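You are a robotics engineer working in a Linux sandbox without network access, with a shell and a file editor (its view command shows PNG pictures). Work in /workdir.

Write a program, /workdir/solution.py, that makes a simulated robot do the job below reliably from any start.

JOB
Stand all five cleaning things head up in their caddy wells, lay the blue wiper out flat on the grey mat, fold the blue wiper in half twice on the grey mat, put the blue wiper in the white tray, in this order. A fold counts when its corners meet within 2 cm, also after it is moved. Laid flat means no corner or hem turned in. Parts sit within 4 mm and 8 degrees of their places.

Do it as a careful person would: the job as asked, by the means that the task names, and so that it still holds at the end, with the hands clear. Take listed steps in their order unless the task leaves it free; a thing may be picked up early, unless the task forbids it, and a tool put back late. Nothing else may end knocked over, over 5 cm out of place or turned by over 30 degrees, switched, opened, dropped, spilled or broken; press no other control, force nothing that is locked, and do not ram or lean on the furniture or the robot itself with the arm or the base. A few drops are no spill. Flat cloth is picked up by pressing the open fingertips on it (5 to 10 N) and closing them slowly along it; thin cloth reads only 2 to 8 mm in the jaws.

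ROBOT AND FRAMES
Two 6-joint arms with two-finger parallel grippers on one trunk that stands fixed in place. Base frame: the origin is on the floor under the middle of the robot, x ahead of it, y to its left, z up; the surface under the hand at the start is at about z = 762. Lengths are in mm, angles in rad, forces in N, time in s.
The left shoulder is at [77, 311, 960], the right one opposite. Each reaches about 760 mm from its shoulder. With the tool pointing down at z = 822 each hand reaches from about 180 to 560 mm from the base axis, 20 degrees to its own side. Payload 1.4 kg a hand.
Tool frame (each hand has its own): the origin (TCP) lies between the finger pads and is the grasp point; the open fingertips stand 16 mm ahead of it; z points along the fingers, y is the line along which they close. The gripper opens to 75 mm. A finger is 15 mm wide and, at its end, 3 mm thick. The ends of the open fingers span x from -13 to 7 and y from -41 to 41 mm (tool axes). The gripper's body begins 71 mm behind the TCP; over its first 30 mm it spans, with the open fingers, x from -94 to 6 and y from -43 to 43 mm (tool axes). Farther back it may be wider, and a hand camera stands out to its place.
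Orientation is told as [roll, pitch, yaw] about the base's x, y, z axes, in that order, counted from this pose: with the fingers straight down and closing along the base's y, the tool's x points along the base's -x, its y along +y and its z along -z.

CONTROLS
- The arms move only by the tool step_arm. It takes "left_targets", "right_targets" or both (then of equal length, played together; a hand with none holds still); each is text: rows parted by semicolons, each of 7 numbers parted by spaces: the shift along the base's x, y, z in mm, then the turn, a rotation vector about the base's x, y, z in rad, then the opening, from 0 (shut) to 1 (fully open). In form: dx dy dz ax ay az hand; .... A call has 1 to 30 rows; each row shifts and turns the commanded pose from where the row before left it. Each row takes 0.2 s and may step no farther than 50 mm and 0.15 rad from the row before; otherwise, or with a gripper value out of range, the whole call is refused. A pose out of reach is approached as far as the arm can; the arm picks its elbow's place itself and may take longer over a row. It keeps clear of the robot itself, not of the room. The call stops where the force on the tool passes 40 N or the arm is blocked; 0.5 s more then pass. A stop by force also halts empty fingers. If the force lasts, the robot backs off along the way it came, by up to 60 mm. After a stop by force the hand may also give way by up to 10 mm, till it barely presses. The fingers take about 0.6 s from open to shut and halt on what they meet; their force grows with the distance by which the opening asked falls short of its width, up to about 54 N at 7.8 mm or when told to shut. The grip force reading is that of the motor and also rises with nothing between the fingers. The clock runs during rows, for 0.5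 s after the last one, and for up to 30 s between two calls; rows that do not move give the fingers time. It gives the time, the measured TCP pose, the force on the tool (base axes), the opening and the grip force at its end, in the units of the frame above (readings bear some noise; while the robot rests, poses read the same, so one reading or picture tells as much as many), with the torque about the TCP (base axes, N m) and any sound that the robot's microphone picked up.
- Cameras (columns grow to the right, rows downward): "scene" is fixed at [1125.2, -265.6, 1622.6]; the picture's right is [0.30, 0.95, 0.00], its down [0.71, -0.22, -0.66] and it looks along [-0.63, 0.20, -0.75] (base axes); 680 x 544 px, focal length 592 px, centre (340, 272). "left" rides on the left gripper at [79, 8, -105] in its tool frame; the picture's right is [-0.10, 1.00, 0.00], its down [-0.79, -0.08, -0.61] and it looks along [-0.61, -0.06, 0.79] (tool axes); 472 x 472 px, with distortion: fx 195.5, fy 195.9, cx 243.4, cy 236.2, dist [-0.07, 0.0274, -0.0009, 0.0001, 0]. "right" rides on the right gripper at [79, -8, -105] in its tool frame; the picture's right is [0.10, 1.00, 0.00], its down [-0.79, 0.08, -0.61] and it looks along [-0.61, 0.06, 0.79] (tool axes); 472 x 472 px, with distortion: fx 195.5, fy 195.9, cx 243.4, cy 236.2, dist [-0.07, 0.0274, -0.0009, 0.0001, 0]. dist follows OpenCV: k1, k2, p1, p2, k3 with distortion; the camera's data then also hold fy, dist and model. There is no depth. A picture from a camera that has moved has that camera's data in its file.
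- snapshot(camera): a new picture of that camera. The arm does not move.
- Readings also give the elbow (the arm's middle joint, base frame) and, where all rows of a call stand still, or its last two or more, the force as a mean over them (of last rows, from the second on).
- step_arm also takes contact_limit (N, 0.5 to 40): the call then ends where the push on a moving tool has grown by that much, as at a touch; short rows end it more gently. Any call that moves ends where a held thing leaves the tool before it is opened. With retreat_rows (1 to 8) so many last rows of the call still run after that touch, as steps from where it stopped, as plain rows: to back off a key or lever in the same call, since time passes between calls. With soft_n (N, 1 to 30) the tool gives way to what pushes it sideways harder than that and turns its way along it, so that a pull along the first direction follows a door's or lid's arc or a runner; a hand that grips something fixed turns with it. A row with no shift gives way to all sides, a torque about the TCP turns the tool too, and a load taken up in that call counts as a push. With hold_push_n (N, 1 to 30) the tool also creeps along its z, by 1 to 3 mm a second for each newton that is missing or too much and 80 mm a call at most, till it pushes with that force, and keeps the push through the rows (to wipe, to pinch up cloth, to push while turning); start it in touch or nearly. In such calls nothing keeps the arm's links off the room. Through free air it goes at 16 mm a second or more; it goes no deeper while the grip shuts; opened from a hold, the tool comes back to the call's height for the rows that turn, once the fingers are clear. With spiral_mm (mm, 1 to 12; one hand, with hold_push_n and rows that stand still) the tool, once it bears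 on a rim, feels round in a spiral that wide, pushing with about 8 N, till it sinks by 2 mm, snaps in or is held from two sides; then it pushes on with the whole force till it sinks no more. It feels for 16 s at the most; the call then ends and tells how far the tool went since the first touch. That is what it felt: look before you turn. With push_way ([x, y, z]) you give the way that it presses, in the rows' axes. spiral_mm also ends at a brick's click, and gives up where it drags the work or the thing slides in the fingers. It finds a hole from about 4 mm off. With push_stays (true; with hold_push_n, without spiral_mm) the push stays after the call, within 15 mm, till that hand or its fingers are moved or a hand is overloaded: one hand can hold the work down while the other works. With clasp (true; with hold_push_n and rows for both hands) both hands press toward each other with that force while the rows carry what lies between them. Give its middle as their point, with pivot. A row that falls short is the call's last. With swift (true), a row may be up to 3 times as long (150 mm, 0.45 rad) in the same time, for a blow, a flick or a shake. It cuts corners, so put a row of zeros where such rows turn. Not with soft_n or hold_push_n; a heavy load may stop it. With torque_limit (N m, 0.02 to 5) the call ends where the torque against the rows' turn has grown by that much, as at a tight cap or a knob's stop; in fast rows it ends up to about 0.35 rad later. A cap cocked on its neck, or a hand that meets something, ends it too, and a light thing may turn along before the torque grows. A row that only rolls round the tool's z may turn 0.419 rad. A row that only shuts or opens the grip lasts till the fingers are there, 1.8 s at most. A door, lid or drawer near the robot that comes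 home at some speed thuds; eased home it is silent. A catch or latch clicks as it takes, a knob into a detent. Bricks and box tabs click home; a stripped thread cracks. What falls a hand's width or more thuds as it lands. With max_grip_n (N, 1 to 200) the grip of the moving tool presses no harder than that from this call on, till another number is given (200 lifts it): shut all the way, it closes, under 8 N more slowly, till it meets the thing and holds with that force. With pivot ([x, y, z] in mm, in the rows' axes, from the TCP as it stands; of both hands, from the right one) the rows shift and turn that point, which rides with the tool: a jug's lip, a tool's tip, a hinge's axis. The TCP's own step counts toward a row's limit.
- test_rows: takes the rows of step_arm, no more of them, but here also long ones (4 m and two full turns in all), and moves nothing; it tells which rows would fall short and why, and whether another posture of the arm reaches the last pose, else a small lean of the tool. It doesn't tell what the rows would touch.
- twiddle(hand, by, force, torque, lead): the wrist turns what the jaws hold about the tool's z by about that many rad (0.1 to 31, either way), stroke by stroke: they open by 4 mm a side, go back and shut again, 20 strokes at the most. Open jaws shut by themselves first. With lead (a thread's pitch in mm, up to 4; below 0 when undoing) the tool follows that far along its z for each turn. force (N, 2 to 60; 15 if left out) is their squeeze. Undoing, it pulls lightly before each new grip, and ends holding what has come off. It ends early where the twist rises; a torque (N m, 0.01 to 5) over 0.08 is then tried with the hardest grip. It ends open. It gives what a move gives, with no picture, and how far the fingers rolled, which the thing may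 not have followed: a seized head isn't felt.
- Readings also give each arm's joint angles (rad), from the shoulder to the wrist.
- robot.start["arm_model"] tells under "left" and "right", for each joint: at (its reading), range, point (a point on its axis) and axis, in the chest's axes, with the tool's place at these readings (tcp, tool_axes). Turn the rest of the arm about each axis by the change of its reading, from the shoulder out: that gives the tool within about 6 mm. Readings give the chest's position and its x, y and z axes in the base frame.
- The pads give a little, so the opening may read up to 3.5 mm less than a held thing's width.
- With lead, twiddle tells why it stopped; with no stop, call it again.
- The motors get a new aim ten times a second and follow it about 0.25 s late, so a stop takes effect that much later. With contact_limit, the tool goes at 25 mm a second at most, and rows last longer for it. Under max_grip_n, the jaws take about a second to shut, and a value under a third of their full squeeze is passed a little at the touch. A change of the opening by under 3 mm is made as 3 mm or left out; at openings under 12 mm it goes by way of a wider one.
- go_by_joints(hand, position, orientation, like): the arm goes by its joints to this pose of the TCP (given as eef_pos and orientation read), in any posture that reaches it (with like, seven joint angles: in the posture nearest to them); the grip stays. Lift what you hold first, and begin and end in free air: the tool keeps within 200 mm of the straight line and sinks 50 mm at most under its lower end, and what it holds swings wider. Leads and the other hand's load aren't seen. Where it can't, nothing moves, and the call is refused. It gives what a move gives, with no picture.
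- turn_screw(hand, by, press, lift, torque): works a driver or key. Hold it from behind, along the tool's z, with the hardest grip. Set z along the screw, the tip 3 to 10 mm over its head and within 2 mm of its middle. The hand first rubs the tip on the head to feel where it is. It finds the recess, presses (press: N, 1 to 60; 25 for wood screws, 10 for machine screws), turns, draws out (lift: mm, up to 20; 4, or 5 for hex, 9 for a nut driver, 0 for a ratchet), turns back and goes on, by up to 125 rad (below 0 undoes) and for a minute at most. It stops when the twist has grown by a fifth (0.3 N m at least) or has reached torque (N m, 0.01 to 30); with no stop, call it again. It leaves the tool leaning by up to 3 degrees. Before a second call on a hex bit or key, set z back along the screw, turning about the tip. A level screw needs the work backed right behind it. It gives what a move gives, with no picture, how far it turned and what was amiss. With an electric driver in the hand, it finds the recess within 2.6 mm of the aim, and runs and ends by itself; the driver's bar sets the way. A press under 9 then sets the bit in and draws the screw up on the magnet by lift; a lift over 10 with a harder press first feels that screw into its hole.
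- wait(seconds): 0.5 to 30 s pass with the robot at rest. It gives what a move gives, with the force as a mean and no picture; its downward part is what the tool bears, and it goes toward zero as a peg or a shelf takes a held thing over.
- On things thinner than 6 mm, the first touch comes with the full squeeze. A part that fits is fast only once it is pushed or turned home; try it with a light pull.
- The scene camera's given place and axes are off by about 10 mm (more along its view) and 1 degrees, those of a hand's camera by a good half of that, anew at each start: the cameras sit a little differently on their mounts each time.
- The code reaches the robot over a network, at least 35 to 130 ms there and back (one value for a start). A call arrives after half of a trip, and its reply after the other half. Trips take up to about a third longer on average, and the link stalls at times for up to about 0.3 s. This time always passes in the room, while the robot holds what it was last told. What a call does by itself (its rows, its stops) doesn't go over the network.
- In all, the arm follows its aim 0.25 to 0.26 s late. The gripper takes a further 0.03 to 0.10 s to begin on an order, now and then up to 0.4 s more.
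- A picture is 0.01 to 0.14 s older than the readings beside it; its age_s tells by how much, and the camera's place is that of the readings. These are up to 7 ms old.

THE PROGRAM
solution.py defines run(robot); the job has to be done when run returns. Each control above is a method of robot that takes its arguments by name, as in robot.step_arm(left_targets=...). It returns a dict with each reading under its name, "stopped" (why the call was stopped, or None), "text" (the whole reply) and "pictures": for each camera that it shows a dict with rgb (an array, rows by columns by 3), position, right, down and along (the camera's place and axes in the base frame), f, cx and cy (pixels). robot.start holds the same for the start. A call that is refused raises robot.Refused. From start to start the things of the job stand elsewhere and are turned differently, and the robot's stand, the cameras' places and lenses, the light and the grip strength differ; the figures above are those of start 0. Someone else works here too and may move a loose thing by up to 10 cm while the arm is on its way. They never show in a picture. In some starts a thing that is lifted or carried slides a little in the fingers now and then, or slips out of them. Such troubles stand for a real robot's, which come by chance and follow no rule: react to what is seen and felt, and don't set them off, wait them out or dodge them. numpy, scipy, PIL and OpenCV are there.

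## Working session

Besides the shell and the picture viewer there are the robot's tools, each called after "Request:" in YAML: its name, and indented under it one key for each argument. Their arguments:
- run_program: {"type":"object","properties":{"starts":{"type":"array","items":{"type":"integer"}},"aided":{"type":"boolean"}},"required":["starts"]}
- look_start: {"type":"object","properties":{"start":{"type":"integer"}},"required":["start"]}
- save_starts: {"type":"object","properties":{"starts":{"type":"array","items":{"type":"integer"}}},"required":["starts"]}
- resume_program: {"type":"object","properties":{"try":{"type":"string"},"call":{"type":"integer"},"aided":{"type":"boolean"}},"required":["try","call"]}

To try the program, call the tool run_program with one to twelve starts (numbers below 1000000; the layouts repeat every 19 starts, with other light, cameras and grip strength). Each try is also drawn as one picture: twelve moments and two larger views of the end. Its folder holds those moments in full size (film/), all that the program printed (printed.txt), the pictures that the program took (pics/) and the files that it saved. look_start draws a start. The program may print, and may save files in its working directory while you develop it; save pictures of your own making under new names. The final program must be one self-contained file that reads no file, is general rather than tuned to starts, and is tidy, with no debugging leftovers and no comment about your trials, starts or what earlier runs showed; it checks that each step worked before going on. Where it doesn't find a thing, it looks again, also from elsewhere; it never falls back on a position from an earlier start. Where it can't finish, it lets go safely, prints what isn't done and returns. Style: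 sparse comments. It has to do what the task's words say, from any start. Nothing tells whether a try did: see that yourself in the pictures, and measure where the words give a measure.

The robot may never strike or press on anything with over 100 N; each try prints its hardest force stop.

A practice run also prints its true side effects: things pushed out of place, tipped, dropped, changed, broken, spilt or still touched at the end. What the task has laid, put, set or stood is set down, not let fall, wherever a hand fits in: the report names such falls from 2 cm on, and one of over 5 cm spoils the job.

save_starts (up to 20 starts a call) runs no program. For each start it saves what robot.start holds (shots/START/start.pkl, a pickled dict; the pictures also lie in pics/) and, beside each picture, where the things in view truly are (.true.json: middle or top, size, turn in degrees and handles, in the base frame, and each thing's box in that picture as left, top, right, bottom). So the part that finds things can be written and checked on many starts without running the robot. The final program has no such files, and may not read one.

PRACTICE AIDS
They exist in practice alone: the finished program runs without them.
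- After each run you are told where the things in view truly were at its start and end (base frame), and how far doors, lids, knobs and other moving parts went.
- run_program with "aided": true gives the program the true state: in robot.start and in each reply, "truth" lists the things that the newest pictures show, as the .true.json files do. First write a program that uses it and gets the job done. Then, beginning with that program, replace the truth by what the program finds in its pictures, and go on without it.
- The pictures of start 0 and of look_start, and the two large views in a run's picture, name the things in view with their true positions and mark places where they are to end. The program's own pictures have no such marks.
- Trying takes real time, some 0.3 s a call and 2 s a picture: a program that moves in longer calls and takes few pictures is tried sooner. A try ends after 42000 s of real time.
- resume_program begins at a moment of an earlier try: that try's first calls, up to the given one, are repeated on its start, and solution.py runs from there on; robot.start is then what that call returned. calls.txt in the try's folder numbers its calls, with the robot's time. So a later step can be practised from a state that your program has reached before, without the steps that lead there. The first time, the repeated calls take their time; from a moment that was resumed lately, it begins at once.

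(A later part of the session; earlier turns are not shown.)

```bash
cd /workdir && cat src/rig.py src/shape.py
```

```text
class Trouble(Exception):
    """Something that the current step can't cope with."""


def between(A, B, count):
    twist = twist_between(A, B)
    return [nudged(A, twist * (k + 1) / count) for k in range(count)]


def steps_for(A, B, speed):
    twist = twist_between(A, B)
    return max(1, int(np.ceil(max(norm(twist[:3]) / speed, norm(twist[3:]) * 335 / speed))))


def find_square(view, colour, half, z):
    """Pose of the level rectangle of this colour that stands out best from the table."""
    cell, best = 6.0, (-1.0, None)
    ticks = np.arange(-150, 151) * cell
    for yaw in np.radians(np.arange(-45, 45, 5)):
        frame = pose((450, 0, z), rot(yaw * Z))
        points = apply(frame, np.stack(np.meshgrid(ticks, ticks, [0], indexing="ij"), -1)[:, :, 0])
        own, table = (view.evidence(points, name)[0] for name in (colour, "table"))
        inner, outer = (tuple(np.round(2 * (np.array(half)[::-1] + more) / cell).astype(int) | 1) for more in (-3, 20))
        total = lambda image, size: cv2.boxFilter(image, -1, size, normalize=False, borderType=cv2.BORDER_CONSTANT)
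        ring = (total(table - own, outer) - total(table - own, inner)) / (np.prod(outer) - np.prod(inner))
        score = (total(own - table, inner) / np.prod(inner) + ring) / 2
        at = np.unravel_index(score.argmax(), score.shape)
        if score[at] > best[0]:
            best = (float(score[at]), pose(points[at], frame[:3, :3]))
    return best[1]


def rest_pose(arm, eye):
    """The pose beside the robot in which the arm hides the least of the table from this eye."""
    sights = unit(np.array(list(itertools.product(range(250, 701, 50), range(-300, 251, 50), [TABLE]))) - eye)
    poses = [tool_pose(level(arm.chain.base) + reach * heading(way) + 1010 * Z, way - 0.1 * arm.sign, 0.15, way)
             for reach, way in zip((232, 232, 380, 380), arm.sign * vec(0.6, 1.0, 1.4, 1.8))]
    centres, radii = arm.balls(poses)
    hides = np.linalg.norm(np.cross((centres - eye)[:, :, None], sights), axis=-1) < radii[:, None] + 15
    return poses[hides.any(1).sum(1).argmin()]


class Rig:
    """The robot: motion in true poses, and pictures with true camera poses."""

    def __init__(self, robot):
        self.robot = robot
        self.arms = {side: Arm(robot.start, side) for side in SIDES}
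        self.left, self.right = self.arms["left"], self.arms["right"]
        self.gains = {camera: vec(1.06, 1, 1) for camera in ("scene", *SIDES)}
        self.rests = {arm: rest_pose(arm, vec(*robot.start["pictures"]["scene"]["position"])) for arm in self.arms.values()}
        self.scene_pose = self.mat = None
        self.solids = {}
        self.reply = robot.start

    def other(self, arm):
        return self.right if arm is self.left else self.left

    def note(self, reply):
        self.reply = reply
        for arm in self.arms.values():
            arm.take(reply)

    def wait(self, seconds):
        self.note(self.robot.wait(seconds=seconds))

    def play(self, paths, openings=None, **options):
        """Plays one row for each true pose; False if the robot stopped or fell short."""
        count = max(len(path) for path in paths.values())
        commands, grips = {}, {}
        for arm, path in paths.items():
            path = np.array(list(path) + [path[-1]] * (count - len(path)))
            joints = arm.joints_for(path)
            if (arm.chain.margin(joints, 0) < min(0, arm.chain.margin(arm.joints, 0)) - 0.03).any():
                raise Trouble(f"a move lies beyond the {arm.side} arm's reach")
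            commands[arm] = arm.chain.forward(joints)
            grips[arm] = np.broadcast_to((openings or {}).get(arm, arm.opening), count)
        rows = {arm: [] for arm in paths}
        for k in range(count):
            before = {arm: commands[arm][k - 1] if k else arm.command for arm in paths}
            parts = max(steps_for(before[arm], commands[arm][k], 49) for arm in paths)
            for arm in paths:
                twist = twist_between(before[arm], commands[arm][k]) / parts
                twist[np.abs(twist) < vec(*[0.02] * 3, *[1e-4] * 3)] = 0
                rows[arm] += [np.r_[twist, grips[arm][k]]] * parts
        for first in range(0, len(rows[arm]), 30):
            batch = {arm: rows[arm][first:first + 30] for arm in paths}
            text = {arm.side + "_targets": ";".join(" ".join(f"{v:.5f}" for v in row) for row in batch[arm]) for arm in paths}
            self.note(self.robot.step_arm(**text, **options))
            if not self.follow(batch):
                log("stopped", self.reply["stopped"], [self.reply[key] for key in self.reply if "out of reach" in key])  #DBG
                return False
        return True

    def follow(self, batch):
        """Keeps track of the commanded poses through the rows that were played; tells whether all were."""
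        stopped = bool(self.reply["stopped"])
        shorts = {arm: short for arm in batch
                  if (short := re.search(arm.side + r" hand out of reach.*?row (\d+):.*?short by ([\d.]+)", self.reply["text"]))}
        played = min((int(short[1]) for short in shorts.values()), default=None)
        for arm, rows in batch.items():
            for row in rows[:played]:
                arm.command, arm.opening = nudged(arm.command, row[:6]), row[6]
            if arm in shorts:
                arm.command = nudged(arm.command, -row[:6] * min(1, float(shorts[arm][2]) / max(norm(row[:3]), 1)))
            trace(self, arm, rows, "")  #DBG
            if stopped:
                arm.command = arm.reading
            if stopped and rows[0][6] != rows[-1][6]:
                arm.opening = min(1.0, arm.gap / 75)
            arm.adrift |= stopped or arm in shorts
        return not (stopped or shorts)

    def anchor(self, arm):
        """After a stop the commanded pose is known only roughly; this sets it anew."""
        if arm.adrift:
            angles = Rotation.from_matrix(arm.command[:3, :3] @ TOOL_DOWN).as_euler("xyz")
            with suppress(self.robot.Refused):
                before = arm.reading  #DBG
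                self.note(self.robot.go_by_joints(hand=arm.side, position=arm.command[:3, 3].tolist(), orientation=angles.tolist(),
                                                  like=list(self.reply[arm.side + "_joint angles"])))
                arm.adrift = bool(self.reply["stopped"])
                log("NOTE anchor", arm.side, (arm.command - before)[:3, 3], twist_between(arm.reading, arm.command) * vec(1, 1, 1, 57, 57, 57), self.reply["stopped"])  #DBG

    def plan(self, goals, speed, starts=None):
        """Straight moves, together, through one pose or a list of poses for each arm."""
        stops = {arm: [starts[arm] if starts else arm.aim, *np.reshape(goal, (-1, 4, 4))] for arm, goal in goals.items()}
        paths = {arm: [] for arm in goals}
        for k in range(1, len(next(iter(stops.values())))):
            count = max(steps_for(way[k - 1], way[k], speed) for way in stops.values())
            for arm, way in stops.items():
                paths[arm] += between(way[k - 1], way[k], count)
        return paths

    def move(self, goals, speed, **options):
        return self.play(self.plan(goals, speed), **options)

    def clearance(self, paths, gap=None, skip=()):
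        """For each row, the least distance of the moving arms from the things, the trunk and each other."""
        solids = [body for name, body in self.solids.items() if name not in skip]
        balls = {arm: arm.balls(paths[arm], gap) if arm in paths else arm.balls([arm.aim]) for arm in self.arms.values()}
        return np.min([apart(*balls.values()) - 10] + [room(balls[arm], solids) for arm in paths], 0)

    def allows(self, paths, margin=6, **options):
        STATE["asked"] = (self, paths, options)  #DBG
        return all(arm.reaches(path, 0.02).all() for arm, path in paths.items()) and self.clearance(paths, **options).min() > margin

    def travel(self, arm, goal, opening=None):
        """Swings the arm to a pose, over or round what is in the way."""
        if arm.tip[2] < TABLE + 35:
            self.play({arm: leaned(arm, between(arm.aim, shifted(arm.aim, 60 * Z), 3))})
        start, gap = arm.aim, max(arm.gap, 75 * (opening or 0))
        lowest = lambda path: np.min((lambda centres, radii: centres[..., 2] - radii)(*arm.balls(path, gap)), -1)
        floor = min(TABLE + 80, lowest([start, goal]).min() - 3)
        ends = self.clearance({arm: [start, goal]}, gap)
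        if ends[1] < -4:
            raise Trouble(f"there is no room for the {arm.side} arm")
        raised = lambda T, z, aside=0: leaned(arm, shifted(T, vec(0, aside * arm.sign, max(0, z - T[2, 3]))))[0]
        ways = [[]] + [[raised(start, z, aside), raised(goal, z, aside)] for aside in (0, 70) for z in (860, 920, 980, 1040)]
        ways += [[raised(start, z), self.rests[arm], raised(goal, z)] for z in (920, 1020)]
        for margin in (min(25, ends.min() - 3), min(8, ends.min() - 5)):
            for way in ways:
                stops = [start, *way, goal]
                path = np.concatenate([self.joint_path(arm, a, b) for a, b in zip(stops, stops[1:])])
                if self.allows({arm: path}, margin, gap=gap) and lowest(path).min() > floor:
                    finished = self.play({arm: path}, None if opening is None else {arm: opening})
                    if finished or not self.reply["stopped"] and norm(arm.tip - tip_of(goal)) < 20:
                        return self.anchor(arm)
                    raise Trouble(f"the {arm.side} arm was stopped on its way")
        raise Trouble(f"there is no free way for the {arm.side} arm")

    def settle(self, goals, within=1.2, tries=3):
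        """Aims beyond the goals by what the joints' friction holds the tools back."""
        for _ in range(tries):
            misses = {arm: level(tip_of(goal) - arm.tip) for arm, goal in goals.items()}
            aims = {arm: [shifted(arm.aim, miss)] for arm, miss in misses.items()
                    if within < norm(miss) < 15 and arm.reaches(shifted(arm.aim, miss), -0.025)}
            if not aims:
                break
            self.play(aims)

    def joint_path(self, arm, start, goal, speed=42):
        first, last = arm.joints_for(np.array([start, goal]))
        rough = arm.tool_at(np.linspace(first, last, 7))
        count = max(steps_for(a, b, speed / 6) for a, b in zip(rough, rough[1:]))
        return arm.tool_at(np.linspace(first, last, count + 1)[1:])

    def grip(self, openings, rows=1, **options):
        still = {arm: [arm.aim] * rows for arm in openings}
        ramps = {arm: np.linspace(arm.opening, value, rows + 1)[1:] for arm, value in openings.items()}
        return self.play(still, ramps, **options)

    def look(self, camera):
        picture = self.robot.snapshot(camera=camera)["pictures"][camera]
        view = View(picture, self.gains[camera])
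        view.name = camera
        if camera in self.arms:
            arm = self.arms[camera]
            view.pose = arm.pose @ arm.true_mount()
            for corners in (PALM, finger_corners(arm.gap, -1), finger_corners(arm.gap, 1)):
                view.cover(apply(arm.pose, corners))
        elif self.scene_pose is not None:
            view.pose = self.scene_pose
        for arm in self.arms.values():
            if arm.side != camera and self.scene_pose is not None:
                view.cover_balls(*arm.balls(arm.pose))
        record(self, view, picture)  #DBG
        return view

    def balance(self, view):
        ticks = np.linspace(-0.9, 0.9, 25)
        points = apply(self.mat.pose, np.stack(np.meshgrid(*np.outer(MAT_HALF, ticks), [0]), -1).reshape(-1, 3))
        pixels = view.project(points)
        colours = view.sample(pixels[view.shows(pixels)])
        colours = colours[likeness(colours, "white") > 0.1]
        if len(colours) > 40:
            grey = np.median(colours, 0)
            self.gains[view.name] = self.gains[view.name] * (140 if view.name == "scene" else grey[1]) / grey

    def find_mat(self):
        """Finds the mat, which then is the landmark for all cameras."""
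        view = self.look("scene")
        self.mat = Body(MAT, find_square(view, "white", MAT_HALF, MAT_TOP))
        self.balance(view)
        view, fits = self.look("scene"), []
        for shift in (0, 35 * X, -35 * X, 35 * Y, -35 * Y):
            mat = Body(MAT, shifted(self.mat.pose, shift), spread_of((15, 15, 0.01), (0.001, 0.001, 4)))
            view.pose, view.spread = view.told, spread_of(10, 0.7)
            align([view], [mat], (14, 8, 4, 2, 2))
            fits.append((mat.share, mat.pose, view.pose))
            if mat.share > 0.75:
                break
        share, self.mat.pose, place = max(fits, key=lambda fit: fit[0])
        log("mat share %.2f" % share, len(fits))  #DBG
        self.scene_pose = place if share > 0.5 else None
        return share > 0.5

    def learn(self, arm):
        """Takes a picture with the hand's camera and improves the arm's model from the mat in it."""
        view = self.look(arm.side)
        self.register(arm, view)
        return view

    def register(self, arm, view):
        told, spread, wide = view.pose, arm.camera_spread(arm.joints), spread_of(25, 4)
        doubt = np.sqrt(np.diag(spread))
        starts = [(told, spread, 4 + 3 * doubt[:3].max() + 630 * doubt[3:].max()), (told, wide, 28)]
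        if not arm.sightings:
            starts += [(shifted(told, self.mat.pose[:3, 3] - find_square(view, "white", MAT_HALF, MAT_TOP)[:3, 3]), wide, 40)]
        found = share = 0
        for view.pose, view.spread, reach in starts:
            align([view], [self.mat], [r for r in (40, 28, 18, 12, 8, 5) if r <= reach] + [3, 2, 2])
            if self.mat.found > 1.12 * found:
                found, share, best = self.mat.found, self.mat.share, (view.pose, view.info)
            if share > 0.88:
                break
        view.pose, view.spread = told, None
        log("register", arm.side, "found %.0f share %.2f" % (found, share), found and twist_between(told, best[0]) * vec(1, 1, 1, 57.3, 57.3, 57.3))  #DBG
        if found < 50 or share < 0.5:
            return False
        view.pose, view.info = best
        if not self.left.sightings + self.right.sightings:
            # The hand knows its place better than the scene camera knows the mat's.
            shift = level((arm.reading - view.pose @ inv(arm.mount))[:3, 3])
            view.pose, self.mat.pose, self.scene_pose = (shifted(T, shift) for T in (view.pose, self.mat.pose, self.scene_pose))
        arm.add_sighting(view, arm.joints)
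        arm.calibrate()
        return True

    def calibrate(self, arm):
        """Shows the mat to the hand's camera from several postures."""
        centre, side = self.mat.pose[:3, 3], arm.sign
        looks = [(-20, 20, 235, 0.0, 0.15, 0.0), (10, 110, 200, -0.9, 0.3, -0.6), (30, -40, 180, 0.7, 0.35, 0.0),
                 (110, 90, 190, -1.5, 0.55, 0.0), (-70, 120, 170, -0.5, 0.5, -1.6), (-60, 10, 240, 0.2, 0.55, 0.2),
                 (-40, 170, 230, -1.3, 0.3, 1.0), (230, 30, 155, -0.3, 0.45, -0.3)]
        for x, y, z, yaw, lean, way in looks:
            place = centre + vec(x, y * side, z)
            place[0] = max(place[0], 350)
            for back in range(0, 300, 15):
                goal = tool_pose(place - back * unit((place - arm.chain.base) * vec(1, 1, 0)), yaw * side, lean, way * side)
                if arm.reaches(goal, 0.08):
                    self.play({arm: self.joint_path(arm, arm.aim, goal)}, {arm: 1.0})
                    self.wait(0.5)
                    view = self.look(arm.side)
                    if self.register(arm, view):
                        if len(arm.sightings) == 1:
                            self.balance(view)
                        arm.add_fingertips(view)
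                    break
        if len(arm.sightings) < 3:
            raise Trouble(f"the {arm.side} hand's camera could not be calibrated on the mat")
        arm.calibrate()

    def park(self, *arms):
        for arm in arms or sorted(self.arms.values(), key=lambda arm: arm.tip[0]):
            if norm(twist_between(arm.aim, self.rests[arm])) > 5:
                self.travel(arm, self.rests[arm])
class Shape:
    """A stack of round or oblong sections along z: (foot, top, half size at foot, at top, colour)."""

    def __init__(self, sections, step=3.0, beside=None, hollow=None):
        self.sections, self.step, self.beside, self.hollow = sections, step, beside, hollow
        self.round = np.isscalar(sections[0][2])
        self.length = max(section[1] for section in sections)
        self.radius = max(norm(np.atleast_1d(half)) for section in sections for half in section[2:4])
        self.edges = []
        for foot, top, low, high, colour in sections:
            if colour:
                self.add_solid(self.ring(low, foot), self.ring(high, top), colour)

    def ring(self, half, z):
        if self.round:
            angles = np.arange(40) * np.pi / 20
            return np.c_[half * np.cos(angles), half * np.sin(angles), np.full(40, z)]
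        return np.c_[np.array([[1, -1], [1, 1], [-1, 1], [-1, -1]]) * half, np.full(4, z)]

    def add_edge(self, a, b, faces, colour):
        count = max(1, round(norm(b - a) / self.step))
        for f in (np.arange(count) + 0.5) / count:
            self.edges.append((a + f * (b - a), unit(b - a), *faces, min(1.0, norm(b - a) / self.step), colour))
        self.table = None

    def add_solid(self, low, high, colour):
        sides = unit(np.cross(np.roll(low, -1, 0) - low, high - low))
        for k, side in enumerate(sides):
            after = (k + 1) % len(low)
            self.add_edge(low[k], low[after], (side, -Z, side - Z), colour)
            self.add_edge(high[k], high[after], (side, Z, side + Z), colour)
            self.add_edge(low[k], high[k], (side, sides[k - 1], side + sides[k - 1]), colour)

    def add_rim(self, ring, colour, hole=False):
        """The border of a level face: an edge from whichever side above it is seen."""
        for a, b in zip(ring, np.roll(ring, -1, 0)):
            self.add_edge(a, b, (Z, -Z, np.cross(b - a, -Z if hole else Z)), colour)

    def gap(self, local):
        """Distance of points from the surface, below zero inside."""
        gaps = []
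        for foot, top, low, high, _ in self.sections:
            f = np.clip((local[..., 2] - foot) / (top - foot), 0, 1)
            if self.round:
                across = [np.hypot(local[..., 0], local[..., 1]) - (low + f * (high - low))]
            else:
                across = [np.abs(local[..., k]) - (low[k] + f * (high[k] - low[k])) for k in (0, 1)]
            parts = np.array(across + [np.maximum(foot - local[..., 2], local[..., 2] - top)])
            gaps.append(np.sqrt((np.maximum(parts, 0) ** 2).sum(0)) + np.minimum(parts.max(0), 0))
        return np.maximum(np.min(gaps, 0), -self.hollow.gap(local) if self.hollow else -np.inf)

    def outline(self, eye):
        """Points of the outline seen from eye, with tangent, outward direction, weight and colour."""
        if self.table is None:
            self.table = [np.array(column) for column in zip(*self.edges)]
        point, tangent, first, second, out, weight, colour = self.table
        toward = unit(eye - point)
        keep = ((first * toward).sum(1) > 0) != ((second * toward).sum(1) > 0)
        return point[keep], tangent[keep], unit(out[keep]), weight[keep], colour[keep]


class Body:
    """A shape at a pose, with the covariance of that pose (None where it is taken as known)."""

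    def __init__(self, shape, T=None, spread=None):
        self.shape, self.pose, self.spread = shape, T, spread
        self.found = self.share = self.support = 0.0

    def gap(self, points):
        return self.shape.gap(apply(inv(self.pose), points))

    def vertices(self):
        rings = [self.shape.ring(half, z) for section in self.shape.sections for z, half in zip(section[:2], section[2:4])]
        return apply(self.pose, np.concatenate(rings))


def spread_of(shift, turn):
    return np.diag(np.r_[np.broadcast_to(shift, 3), np.radians(np.broadcast_to(turn, 3))] ** 2)


def hidden(points, eye, solids):
    out = np.zeros(len(points), bool)
    if len(points) and solids:
        runs = np.r_[np.arange(2, 30, 3.0), np.arange(30, 220, 6.0)]
        along = points[:, None] + unit(eye - points)[:, None] * runs[:, None]
        for solid in solids:
            out |= solid.gap(along).min(1) < -0.3
    return out


def find_edges(view, pixels, normals, colours, reach, beside):
    """Searches along each normal for the place where its colour ends."""
    offsets = np.arange(-reach - 3, reach + 3.01, 0.5)
    profile = view.sample(pixels[:, None] + normals[:, None] * offsets[:, None])
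    width = len(offsets) - 12
    part = lambda shift: profile[:, 6 + shift:6 + shift + width]
    inner, outer = (part(-3) + part(-4)) / 2, (part(3) + part(4)) / 2
    slope = np.linalg.norm(part(1) - part(-1), axis=2)
    score = np.zeros(slope.shape)
    for colour in set(colours):
        rows = colours == colour
        other = likeness(outer[rows], beside) if beside else 1 - likeness(outer[rows], colour)
        contrast = (inner[rows].sum(2) + 1) / (outer[rows].sum(2) + 1)
        if colour == "slate":
            other = np.maximum(other, np.clip((contrast - 1.1) * 4, 0, 1))
        elif colour == "black":
            other = np.maximum(other, np.clip((0.75 - contrast) * 8, 0, 1) * likeness(outer[rows], "frosted"))
        score[rows] = likeness(inner[rows], colour) * other
    score *= slope / (slope + 0.06 * inner.max(2) + 3) * np.exp(-0.4 * (offsets[6:-6] / reach) ** 2)
    score[:, 1:-1] *= (slope[:, 1:-1] >= slope[:, :-2]) & (slope[:, 1:-1] >= slope[:, 2:])
    best = score[:, 1:-1].argmax(1) + 1
    rows = np.arange(len(pixels))
    before, peak, after = (slope[rows, best + k] for k in (-1, 0, 1))
    found = offsets[6:-6][best] + 0.25 * (before - after) / np.minimum(before - 2 * peak + after, -1e-3)
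    found = pixels + normals * found[:, None]
    return found, (score[rows, best] > 0.15) & view.shows(found)


def match_outline(view, body, reach, solids):
    point, tangent, out, weight, colour = body.shape.outline(apply(inv(body.pose), view.eye))
    world = apply(body.pose, point)
    pixels = view.project(world)
    keep = view.shows(pixels)
    keep[keep] = ~hidden(world[keep], view.eye, solids)
    if not keep.any():
        return None
    point, world, pixels, weight = point[keep], world[keep], pixels[keep], weight[keep]
    tangent = view.project(world + 0.1 * tangent[keep] @ body.pose[:3, :3].T) - pixels
    normal = unit(np.c_[tangent[:, 1], -tangent[:, 0]])
    outward = view.project(world + 0.1 * out[keep] @ body.pose[:3, :3].T) - pixels
    normal *= np.where((outward * normal).sum(1) < 0, -1, 1)[:, None]
    weight = weight * np.minimum(np.linalg.norm(tangent, axis=1) * 10 * body.shape.step / 3, 1.5)
    found, good = find_edges(view, pixels, normal, colour[keep], reach, body.shape.beside)
    # A pale thing's edge need not show against the mat.
    unseen = np.isin(colour[keep], ("white", "frosted")) & ~good
    weight *= 1 - 0.8 * unseen * likeness(view.sample(pixels + 4 * normal), "white")
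    return point[good], found[good], normal[good], weight[good], weight.sum()


def align(views, bodies, reaches=(8, 4, 2, 2), others=()):
    """Moves the uncertain cameras and bodies until the outlines lie on the pictures' edges."""
    free = [item for item in (*views, *bodies) if item.spread is not None]
    slot = {id(item): slice(6 * k, 6 * k + 6) for k, item in enumerate(free)}
    start = [item.pose for item in free]
    # The last unknown is how many pixels outside the true outline the edges show.
    prior = np.eye(6 * len(free) + 1) * (4 if all(view.spread is None for view in views) else 1e6)
    for item in free:
        prior[slot[id(item)], slot[id(item)]] = np.linalg.inv(item.spread)
    x = np.zeros(len(prior))
    solids = [body for body in (*bodies, *others) if body.shape.length > 3]
    for reach in reaches:
        matches = [(view, body, match_outline(view, body, reach, solids)) for view in views for body in bodies]
        matches = [match for match in matches if match[2] is not None]
        for scale in (reach / 2, reach / 4, reach / 5):
            info, pull = np.zeros_like(prior), np.zeros_like(x)
            tally = {id(body): [0.0, 1e-6] for body in bodies}
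            for view, body, (point, found, normal, weight, total) in matches:
                world = apply(body.pose, point)
                pixels = view.project(world)
                miss = ((pixels - found) * normal).sum(1) + x[-1]
                slope = np.stack([((view.project(world + 0.1 * a) - pixels) * normal).sum(1) * 10 for a in (X, Y, Z)], 1)
                J = np.zeros((len(point), len(x)))
                J[:, -1] = 1
                for item, sign in ((view, -1), (body, 1)):
                    if id(item) in slot:
                        J[:, slot[id(item)]] = sign * np.c_[slope, np.cross(world - item.pose[:3, 3], slope)]
                w = weight / (1 + (miss / max(scale, 0.5)) ** 2) ** 2 / (0.7 + 0.3 * reach) ** 2 * 2
                info += J.T @ (J * w[:, None])
                pull += J.T @ (w * miss)
                tally[id(body)][0] += weight[np.abs(miss) < 1.2].sum()
                tally[id(body)][1] += total
            x -= np.linalg.solve(info + prior, pull + prior @ x)
            x[-1] = np.clip(x[-1], -1, 1)
            for item, first in zip(free, start):
                item.pose = nudged(first, x[slot[id(item)]])
    for body in bodies:
        body.found, body.due = tally[id(body)]
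        body.share = body.found / body.due
    for item in free:
        item.info = info[slot[id(item)], slot[id(item)]]
```

```bash
cd /workdir && cat src/plan.py src/models.py; cat t_42.py
```

```text
GRIP_HEIGHTS = {"alcohol dispenser": (37, 44, 52), "swab tube": (44, 58), "flux pen": (42, 49, 56, 66, 76),
                "board brush": (48, 56, 66, 76, 86), "gel bottle": (37, 46)}
SQUEEZE = {"alcohol dispenser": 30, "swab tube": 20, "flux pen": 35, "board brush": 40, "gel bottle": 20}
DEPTH, WIDER = 30.0, 13.0
ANY_SPIN, FLIPS = np.arange(24) * np.pi / 12, np.array([0, np.pi])
# The place is given in the caddy's frame; a move that doesn't go home ends on the mat.
Move = namedtuple("Move", "cost name grasp spin home place")


def spun(T, spins):
    return T @ np.array([pose(R=R) for R in turns(Z, np.atleast_1d(spins))]).reshape(np.shape(spins) + (4, 4))


def seat(caddy, well):
    return caddy.pose @ pose((WELLS[well][0], 0, CADDY_TOP - DEPTH))


def width_in(shape, grasp):
    half = shape.sections[0][2]
    return 2 * (half if shape.round else np.abs(grasp[:2, 1]) @ half)


def filling(shape):
    """Balls that fill a thing, in its own frame."""
    heights = np.linspace(shape.radius * 0.7, shape.length - shape.radius * 0.7, 7)
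    return np.c_[np.outer(heights, Z), np.full(7, shape.radius)]


def homes(rig, name):
    return spun(seat(rig.solids["caddy"], name), ANY_SPIN if SHAPES[name].round else FLIPS)


def free_places(rig, name, standing):
    """Poses for a thing on a free part of the mat, each with its half turn next."""
    shape = SHAPES[name]
    spots = [rig.mat.pose[:3, 3] + (x, y, 0) for x in (-60, 0, 70) for y in (60, 130)]
    poses = [pose(spot, rot(yaw / 2 * Z)) if standing else
             pose(spot + np.min(shape.sections[0][2]) * Z, lying(yaw)) @ pose(-shape.length / 2 * Z)
             for spot in spots for yaw in ANY_SPIN[::2]]
    gaps = [min(body.gap(apply(T, filling(shape)[:, :3])).min() for other, body in rig.solids.items() if other != name) for T in poses]
    return np.concatenate([spun(T, FLIPS) for T, gap in zip(poses, gaps) if gap >= min(60, max(gaps) - 20)])


def grasps(name, standing):
    """Tool poses in a thing's frame, each with a cost. With a lean above zero the camera sees the thing's foot."""
    shape, found = SHAPES[name], []
    if standing:
        ways = [(lean, 7 * np.sin(lean) - 3 * np.cos(lean), 0.8 * abs(lean - 0.15) + 2 * max(-lean, 0)) for lean in np.arange(-0.75, 1.21, 0.15)]
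    else:
        ways = [(sign * lean, sign * (under - corner * np.cos(lean) - np.sin(lean)), abs(lean - 1.1) + cost + 0.04 * (10 - under) ** 2)
                for sign, corner, cost in ((1, 8, 0), (-1, 5, 3.5)) for lean in np.arange(0.7, 1.51, 0.1) for under in (3.5, 6.5, 10)]
    for side, height, (lean, deeper, cost) in itertools.product((np.pi / 2, 0)[:1 + (standing and not shape.round)], GRIP_HEIGHTS[name], ways):
        grasp = at_tip(height * Z + deeper * heading(side), tool_pose((0, 0, 0), side, lean, side))
        hand = hand_balls(width_in(shape, grasp) + WIDER)
        if (shape.gap(apply(grasp, hand[:, :3])) - hand[:, 3]).min() > 4:
            found.append((grasp, cost + 0.005 * abs(height - 0.45 * shape.length)))
    return (np.array(column) for column in zip(*found))


def crowding(gap, least=2.0, ample=14.0):
    return np.where(gap < least, np.inf, (1.5 * np.maximum(ample - gap, 0) / (ample - least)) ** 2)


class Ways:
    """The costs of moving a thing: by grasp, by the pose in which it is taken and by the pose in which it is set down."""

    def __init__(self, rig, name, sources, targets=None, failed=(), grasp=None):
        self.rig, self.name, self.sources, self.home = rig, name, sources, targets is None
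        self.targets = homes(rig, name) if self.home else targets
        self.grasps, self.cost = grasps(name, sources[0, 2, 2] > 0.7) if grasp is None else (grasp[None], np.zeros(1))
        for move in failed:
            self.cost += (move.name == name) * 2 * (np.linalg.norm(self.grasps - move.grasp, axis=(1, 2)) < 5)
        self.ends = [self.rate(sources, WIDER) if grasp is None else (np.zeros((1, 1)), {}), self.rate(self.targets, 8)]

    def rate(self, poses, wider):
        """What each grasp at each pose costs by itself, and what each other thing adds when loose and when stowed."""
        count = 1200 // len(poses)
        owns, extras = zip(*(self.rate_some(self.grasps[k:k + count], poses, wider) for k in range(0, len(self.grasps), count)))
        return np.concatenate(owns), {name: np.concatenate([extra[name] for extra in extras], 1) for name in extras[0]}

    def rate_some(self, grasps, poses, wider):
        arm, solids, shape = self.rig.left, self.rig.solids, SHAPES[self.name]
        tools = poses @ grasps[:, None]
        joints = np.array([arm.joints_for(pose(rise * Z) @ tools) for rise in (0, 60)])
        own = crowding(arm.chain.margin(joints).min(0), 0.06, 0.25) / 2 + 6 * np.abs(tools[..., 2, 1])
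        own += crowding(joints[..., 2].min(0), 0.4, 1.0)
        able = np.isfinite(own)
        extras = {name: np.zeros((2,) + own.shape) for name in SHAPES if name in solids and name != self.name}
        if not able.any():
            return own, extras
        widths = np.array([round(width_in(shape, grasp)) for grasp in grasps])[able.nonzero()[0]]
        centres, radii = arm.balls(tools[able], 62)
        from_trunk = lambda: np.min([room((centres + rise * Z, radii), []) for rise in (0, 35, 70)], 0)
        # The robot keeps its hand off the trunk as if the fingers were open.
        own[able] += 0.7 * np.maximum(-from_trunk(), 0)
        for width in set(widths):
            centres[widths == width] = arm.balls(tools[able][widths == width], width + wider)[0]
        centres, radii = centres[:, len(arm.load):], radii[len(arm.load):]
        heights = centres[..., 2] - radii - TABLE
        own[able] += crowding(heights[:, radii < 15].min(1), -2.5, 0) + crowding(heights[:, radii > 15].min(1), 8, 60) / 2
        own[able] += crowding(from_trunk(), 2, 24)
        gap = lambda body: nearness((centres, radii), body)
        own[able] += sum(crowding(gap(solids[name]), 0.5, 5) / 2 for name in ("caddy", "rest") if name in solids)
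        sight = np.linspace(poses[able.nonzero()[1], :3, 3], centres[:, -13], 12, axis=1) + 35 * Z, np.full(12, 5.0)
        for name in extras:
            for extra, body in zip(extras[name], (solids[name], Body(SHAPES[name], seat(solids["caddy"], name)))):
                extra[able] = crowding(gap(body)) + (nearness(sight, body) < 0)
                extra[:, body.gap(poses[:, :3, 3] + 12 * poses[:, :3, 2]) < np.min(shape.sections[0][2]) - 4] = np.inf
        return own, extras

    def costs(self, done):
        taking, setting = (own + sum(extra[int(name in done)] for name, extra in extras.items()) for own, extras in self.ends)
        return self.cost[:, None], taking, setting

    def onward(self, done):
        """The least cost from each source pose or its half turn."""
        grasping, taking, setting = self.costs(done)
        return (grasping + taking + setting.min(1, keepdims=True)).min(0).reshape(-1, 2).min(1).repeat(2)

    def best(self, done=(), more=0):
        grasping, taking, setting = self.costs(done)
        costs = grasping + taking.min(1, keepdims=True) + setting + more
        grasp, target = np.unravel_index(costs.argmin(), costs.shape)
        spin = inv(self.sources[0]) @ self.sources[taking[grasp].argmin()]
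        return Move(costs.min(), self.name, self.grasps[grasp], spin, self.home, inv(self.rig.solids["caddy"].pose) @ self.targets[target])


def plan_moves(rig, names, failed=()):
    """The moves that stow these things, in the order that leaves the hand the most room."""
    rolls = np.add.outer(FLIPS, (0, -0.13, 0.13, -0.26, 0.26, -0.39, 0.39)).ravel()
    direct, detours = {}, {name: [] for name in names}
    for name in names:
        body = rig.solids[name]
        lies = body.pose[2, 2] < 0.7
        sources = spun(body.pose, FLIPS if not body.shape.round else rolls if lies else ANY_SPIN)
        direct[name] = Ways(rig, name, sources, failed=failed)
        if max(direct[name].best(done).cost for done in ((), names)) > 4:
            # On the mat the hand can take a thing anew from a better side.
            for standing in (True, False)[:1 + lies]:
                stops = free_places(rig, name, standing)
                detours[name].append((Ways(rig, name, sources, stops, failed), Ways(rig, name, stops, failed=failed), 3 if standing else 1))

    @functools.cache
    def best(name, done):
        moves = [there.best(done, onward.onward(done) + more) for there, onward, more in detours[name]]
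        return min([direct[name].best(done), *moves], key=lambda move: move.cost)

    def total(moves):
        return sum(min(move.cost, 100 - k) - k * sum(other.name == move.name for other in failed) for k, move in enumerate(moves))

    return min(([best(name, frozenset(order[:k])) for k, name in enumerate(order)] for order in itertools.permutations(names)), key=total)
TABLE, MAT_TOP, RAIL = 760.0, 761.2, 10.0
MAT_HALF = vec(195.3, 200.3)
CADDY_HALF, CADDY_TOP = (106.0, 29.0), 35.7
# Each well's place along the caddy and its half size.
WELLS = {"alcohol dispenser": (-76.0, 22.5), "swab tube": (-24.0, 15.5), "flux pen": (14.0, 7.9),
         "board brush": (48.0, (10.7, 6.7)), "gel bottle": (86.0, 11.7)}
SHAPES = {
    "alcohol dispenser": Shape([(0, 34.7, 22.2, 22.2, "white"), (34.7, 60.3, 22, 22, "green"),
                                (60.3, 64, 22.2, 22.2, "white"), (64, 72, 22.2, 15, "white"),
                                (72, 86, 14, 14, None), (86, 92, 15, 18, None)]),
    "swab tube": Shape([(0, 35, 15, 15, "frosted"), (35, 67.8, 15.2, 15.2, "orange"), (67.8, 71, 15, 15, None),
                        (71, 85, 15.5, 15.5, "orange")]),
    "flux pen": Shape([(0.5, 88.3, 7.5, 7.5, "yellow"), (88.3, 119, 7.5, 6.7, "black")]),
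    "board brush": Shape([(0, 98, (10, 5), (10, 5), "black"), (98, 109.5, (10, 5), (10, 5), None),
                          (109.5, 128, (9.3, 5), (9.3, 5), "bristle")]),
    "gel bottle": Shape([(0, 32.7, 11, 11, "blue"), (32.7, 54.9, 11.3, 11.3, "white"), (54.9, 62.7, 11, 8.3, "blue"),
                         (62.7, 73.2, 6.7, 6.7, "white"), (73.2, 88, 3, 2, None)]),
}


def mat_shape():
    shape = Shape([(-2, 0, MAT_HALF, MAT_HALF, None)], step=9, beside="table")
    shape.add_rim(shape.ring(MAT_HALF, 0), "mat")
    return shape


def caddy_shape():
    shape = Shape([(0, CADDY_TOP, CADDY_HALF, CADDY_HALF, None)], step=4)
    shape.add_rim(shape.ring(CADDY_HALF, CADDY_TOP), "slate")
    for place, half in WELLS.values():
        shape.add_rim(Shape([(0, 1, half, half, None)]).ring(half, CADDY_TOP) + place * X, "slate", hole=True)
    return shape


MAT, CADDY = mat_shape(), caddy_shape()
TRAY = Shape([(0, 25, (109, 109), (110, 110), "tray")], step=8, hollow=Shape([(-50, 80, (102, 102), (102, 102), None)]))
REST = Shape([(0, RAIL + 3, (41, 31), (41, 31), None)], hollow=Shape([(-50, 80, (90, 20), (90, 20), None)]))
BEAM = Body(Shape([(0, 62, (160, 434), (160, 434), None)]), pose((0, 0, 794)))
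# in_hand offline: python3 t_42.py part nparts [mode]
exec(open('ua.py').read())
import re,types,time
cv2.setNumThreads(1)
def cases():
    out=[]
    for d in sorted(sum([glob.glob('runs/%s_*'%r) for r in '136 137 138 139 142 144 146'.split()],[])):
        if not os.path.exists(d+'/log.pkl'): continue
        D=load_run(d); txt=open(d+'/dbg.txt').read(); last=None
        for e in D['log']:
            names=[n for n in e.get('bodies',{}) if n in SHAPES]
            if e['tag']=='sight' and e['cam']=='left' and names and 'file' in e:
                name=names[0]; T=e['bodies'][name]; t=next((t for t in e['truth'] if name in t['name']),None)
                if not t: continue
                err=apply(T,t['size'][2]/2*Z)-fixed_of(D,np.array(t['centre']))
                others={n:x['bodies'][n] for x in D['log'] if x['n']<=e['n'] for n in x.get('bodies',{}) if n=='caddy'}
                c=dict(run=d[5:8]+'_'+d.split('start')[1],e={k:e[k] for k in ('n','file','lens','gain','pose','cam','tools','gaps')},name=name,T=T,err=err,others=others)
                if last and last['name']==name and e['n']-last['e']['n']<4: c['before']=last['e']
                out.append(c); last=c
    return out
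if not os.path.exists('/tmp/sights.pkl'): pickle.dump(cases(),open('/tmp/sights.pkl','wb'))
C=[c for c in pickle.load(open('/tmp/sights.pkl','rb')) if norm(c['err'])<8]
def vw(e):
    v=view_of(e); g=e['gaps']['left']
    for k in (PALM,finger_corners(g,-1),finger_corners(g,1)): v.cover(apply(e['tools']['left'],k))
    return v
def stower(tool,held):
    s=Stower.__new__(Stower); s.arm=types.SimpleNamespace(pose=tool,tip=tip_of(tool)); s.solids={}; s.held=held; return s
def displaced(c,slide,swing):
    tool=c['e']['tools']['left']; held=inv(tool)@c['T']
    return pose(TIP,rot(swing*Y))@pose(-TIP)@held@pose(slide*Z)
```

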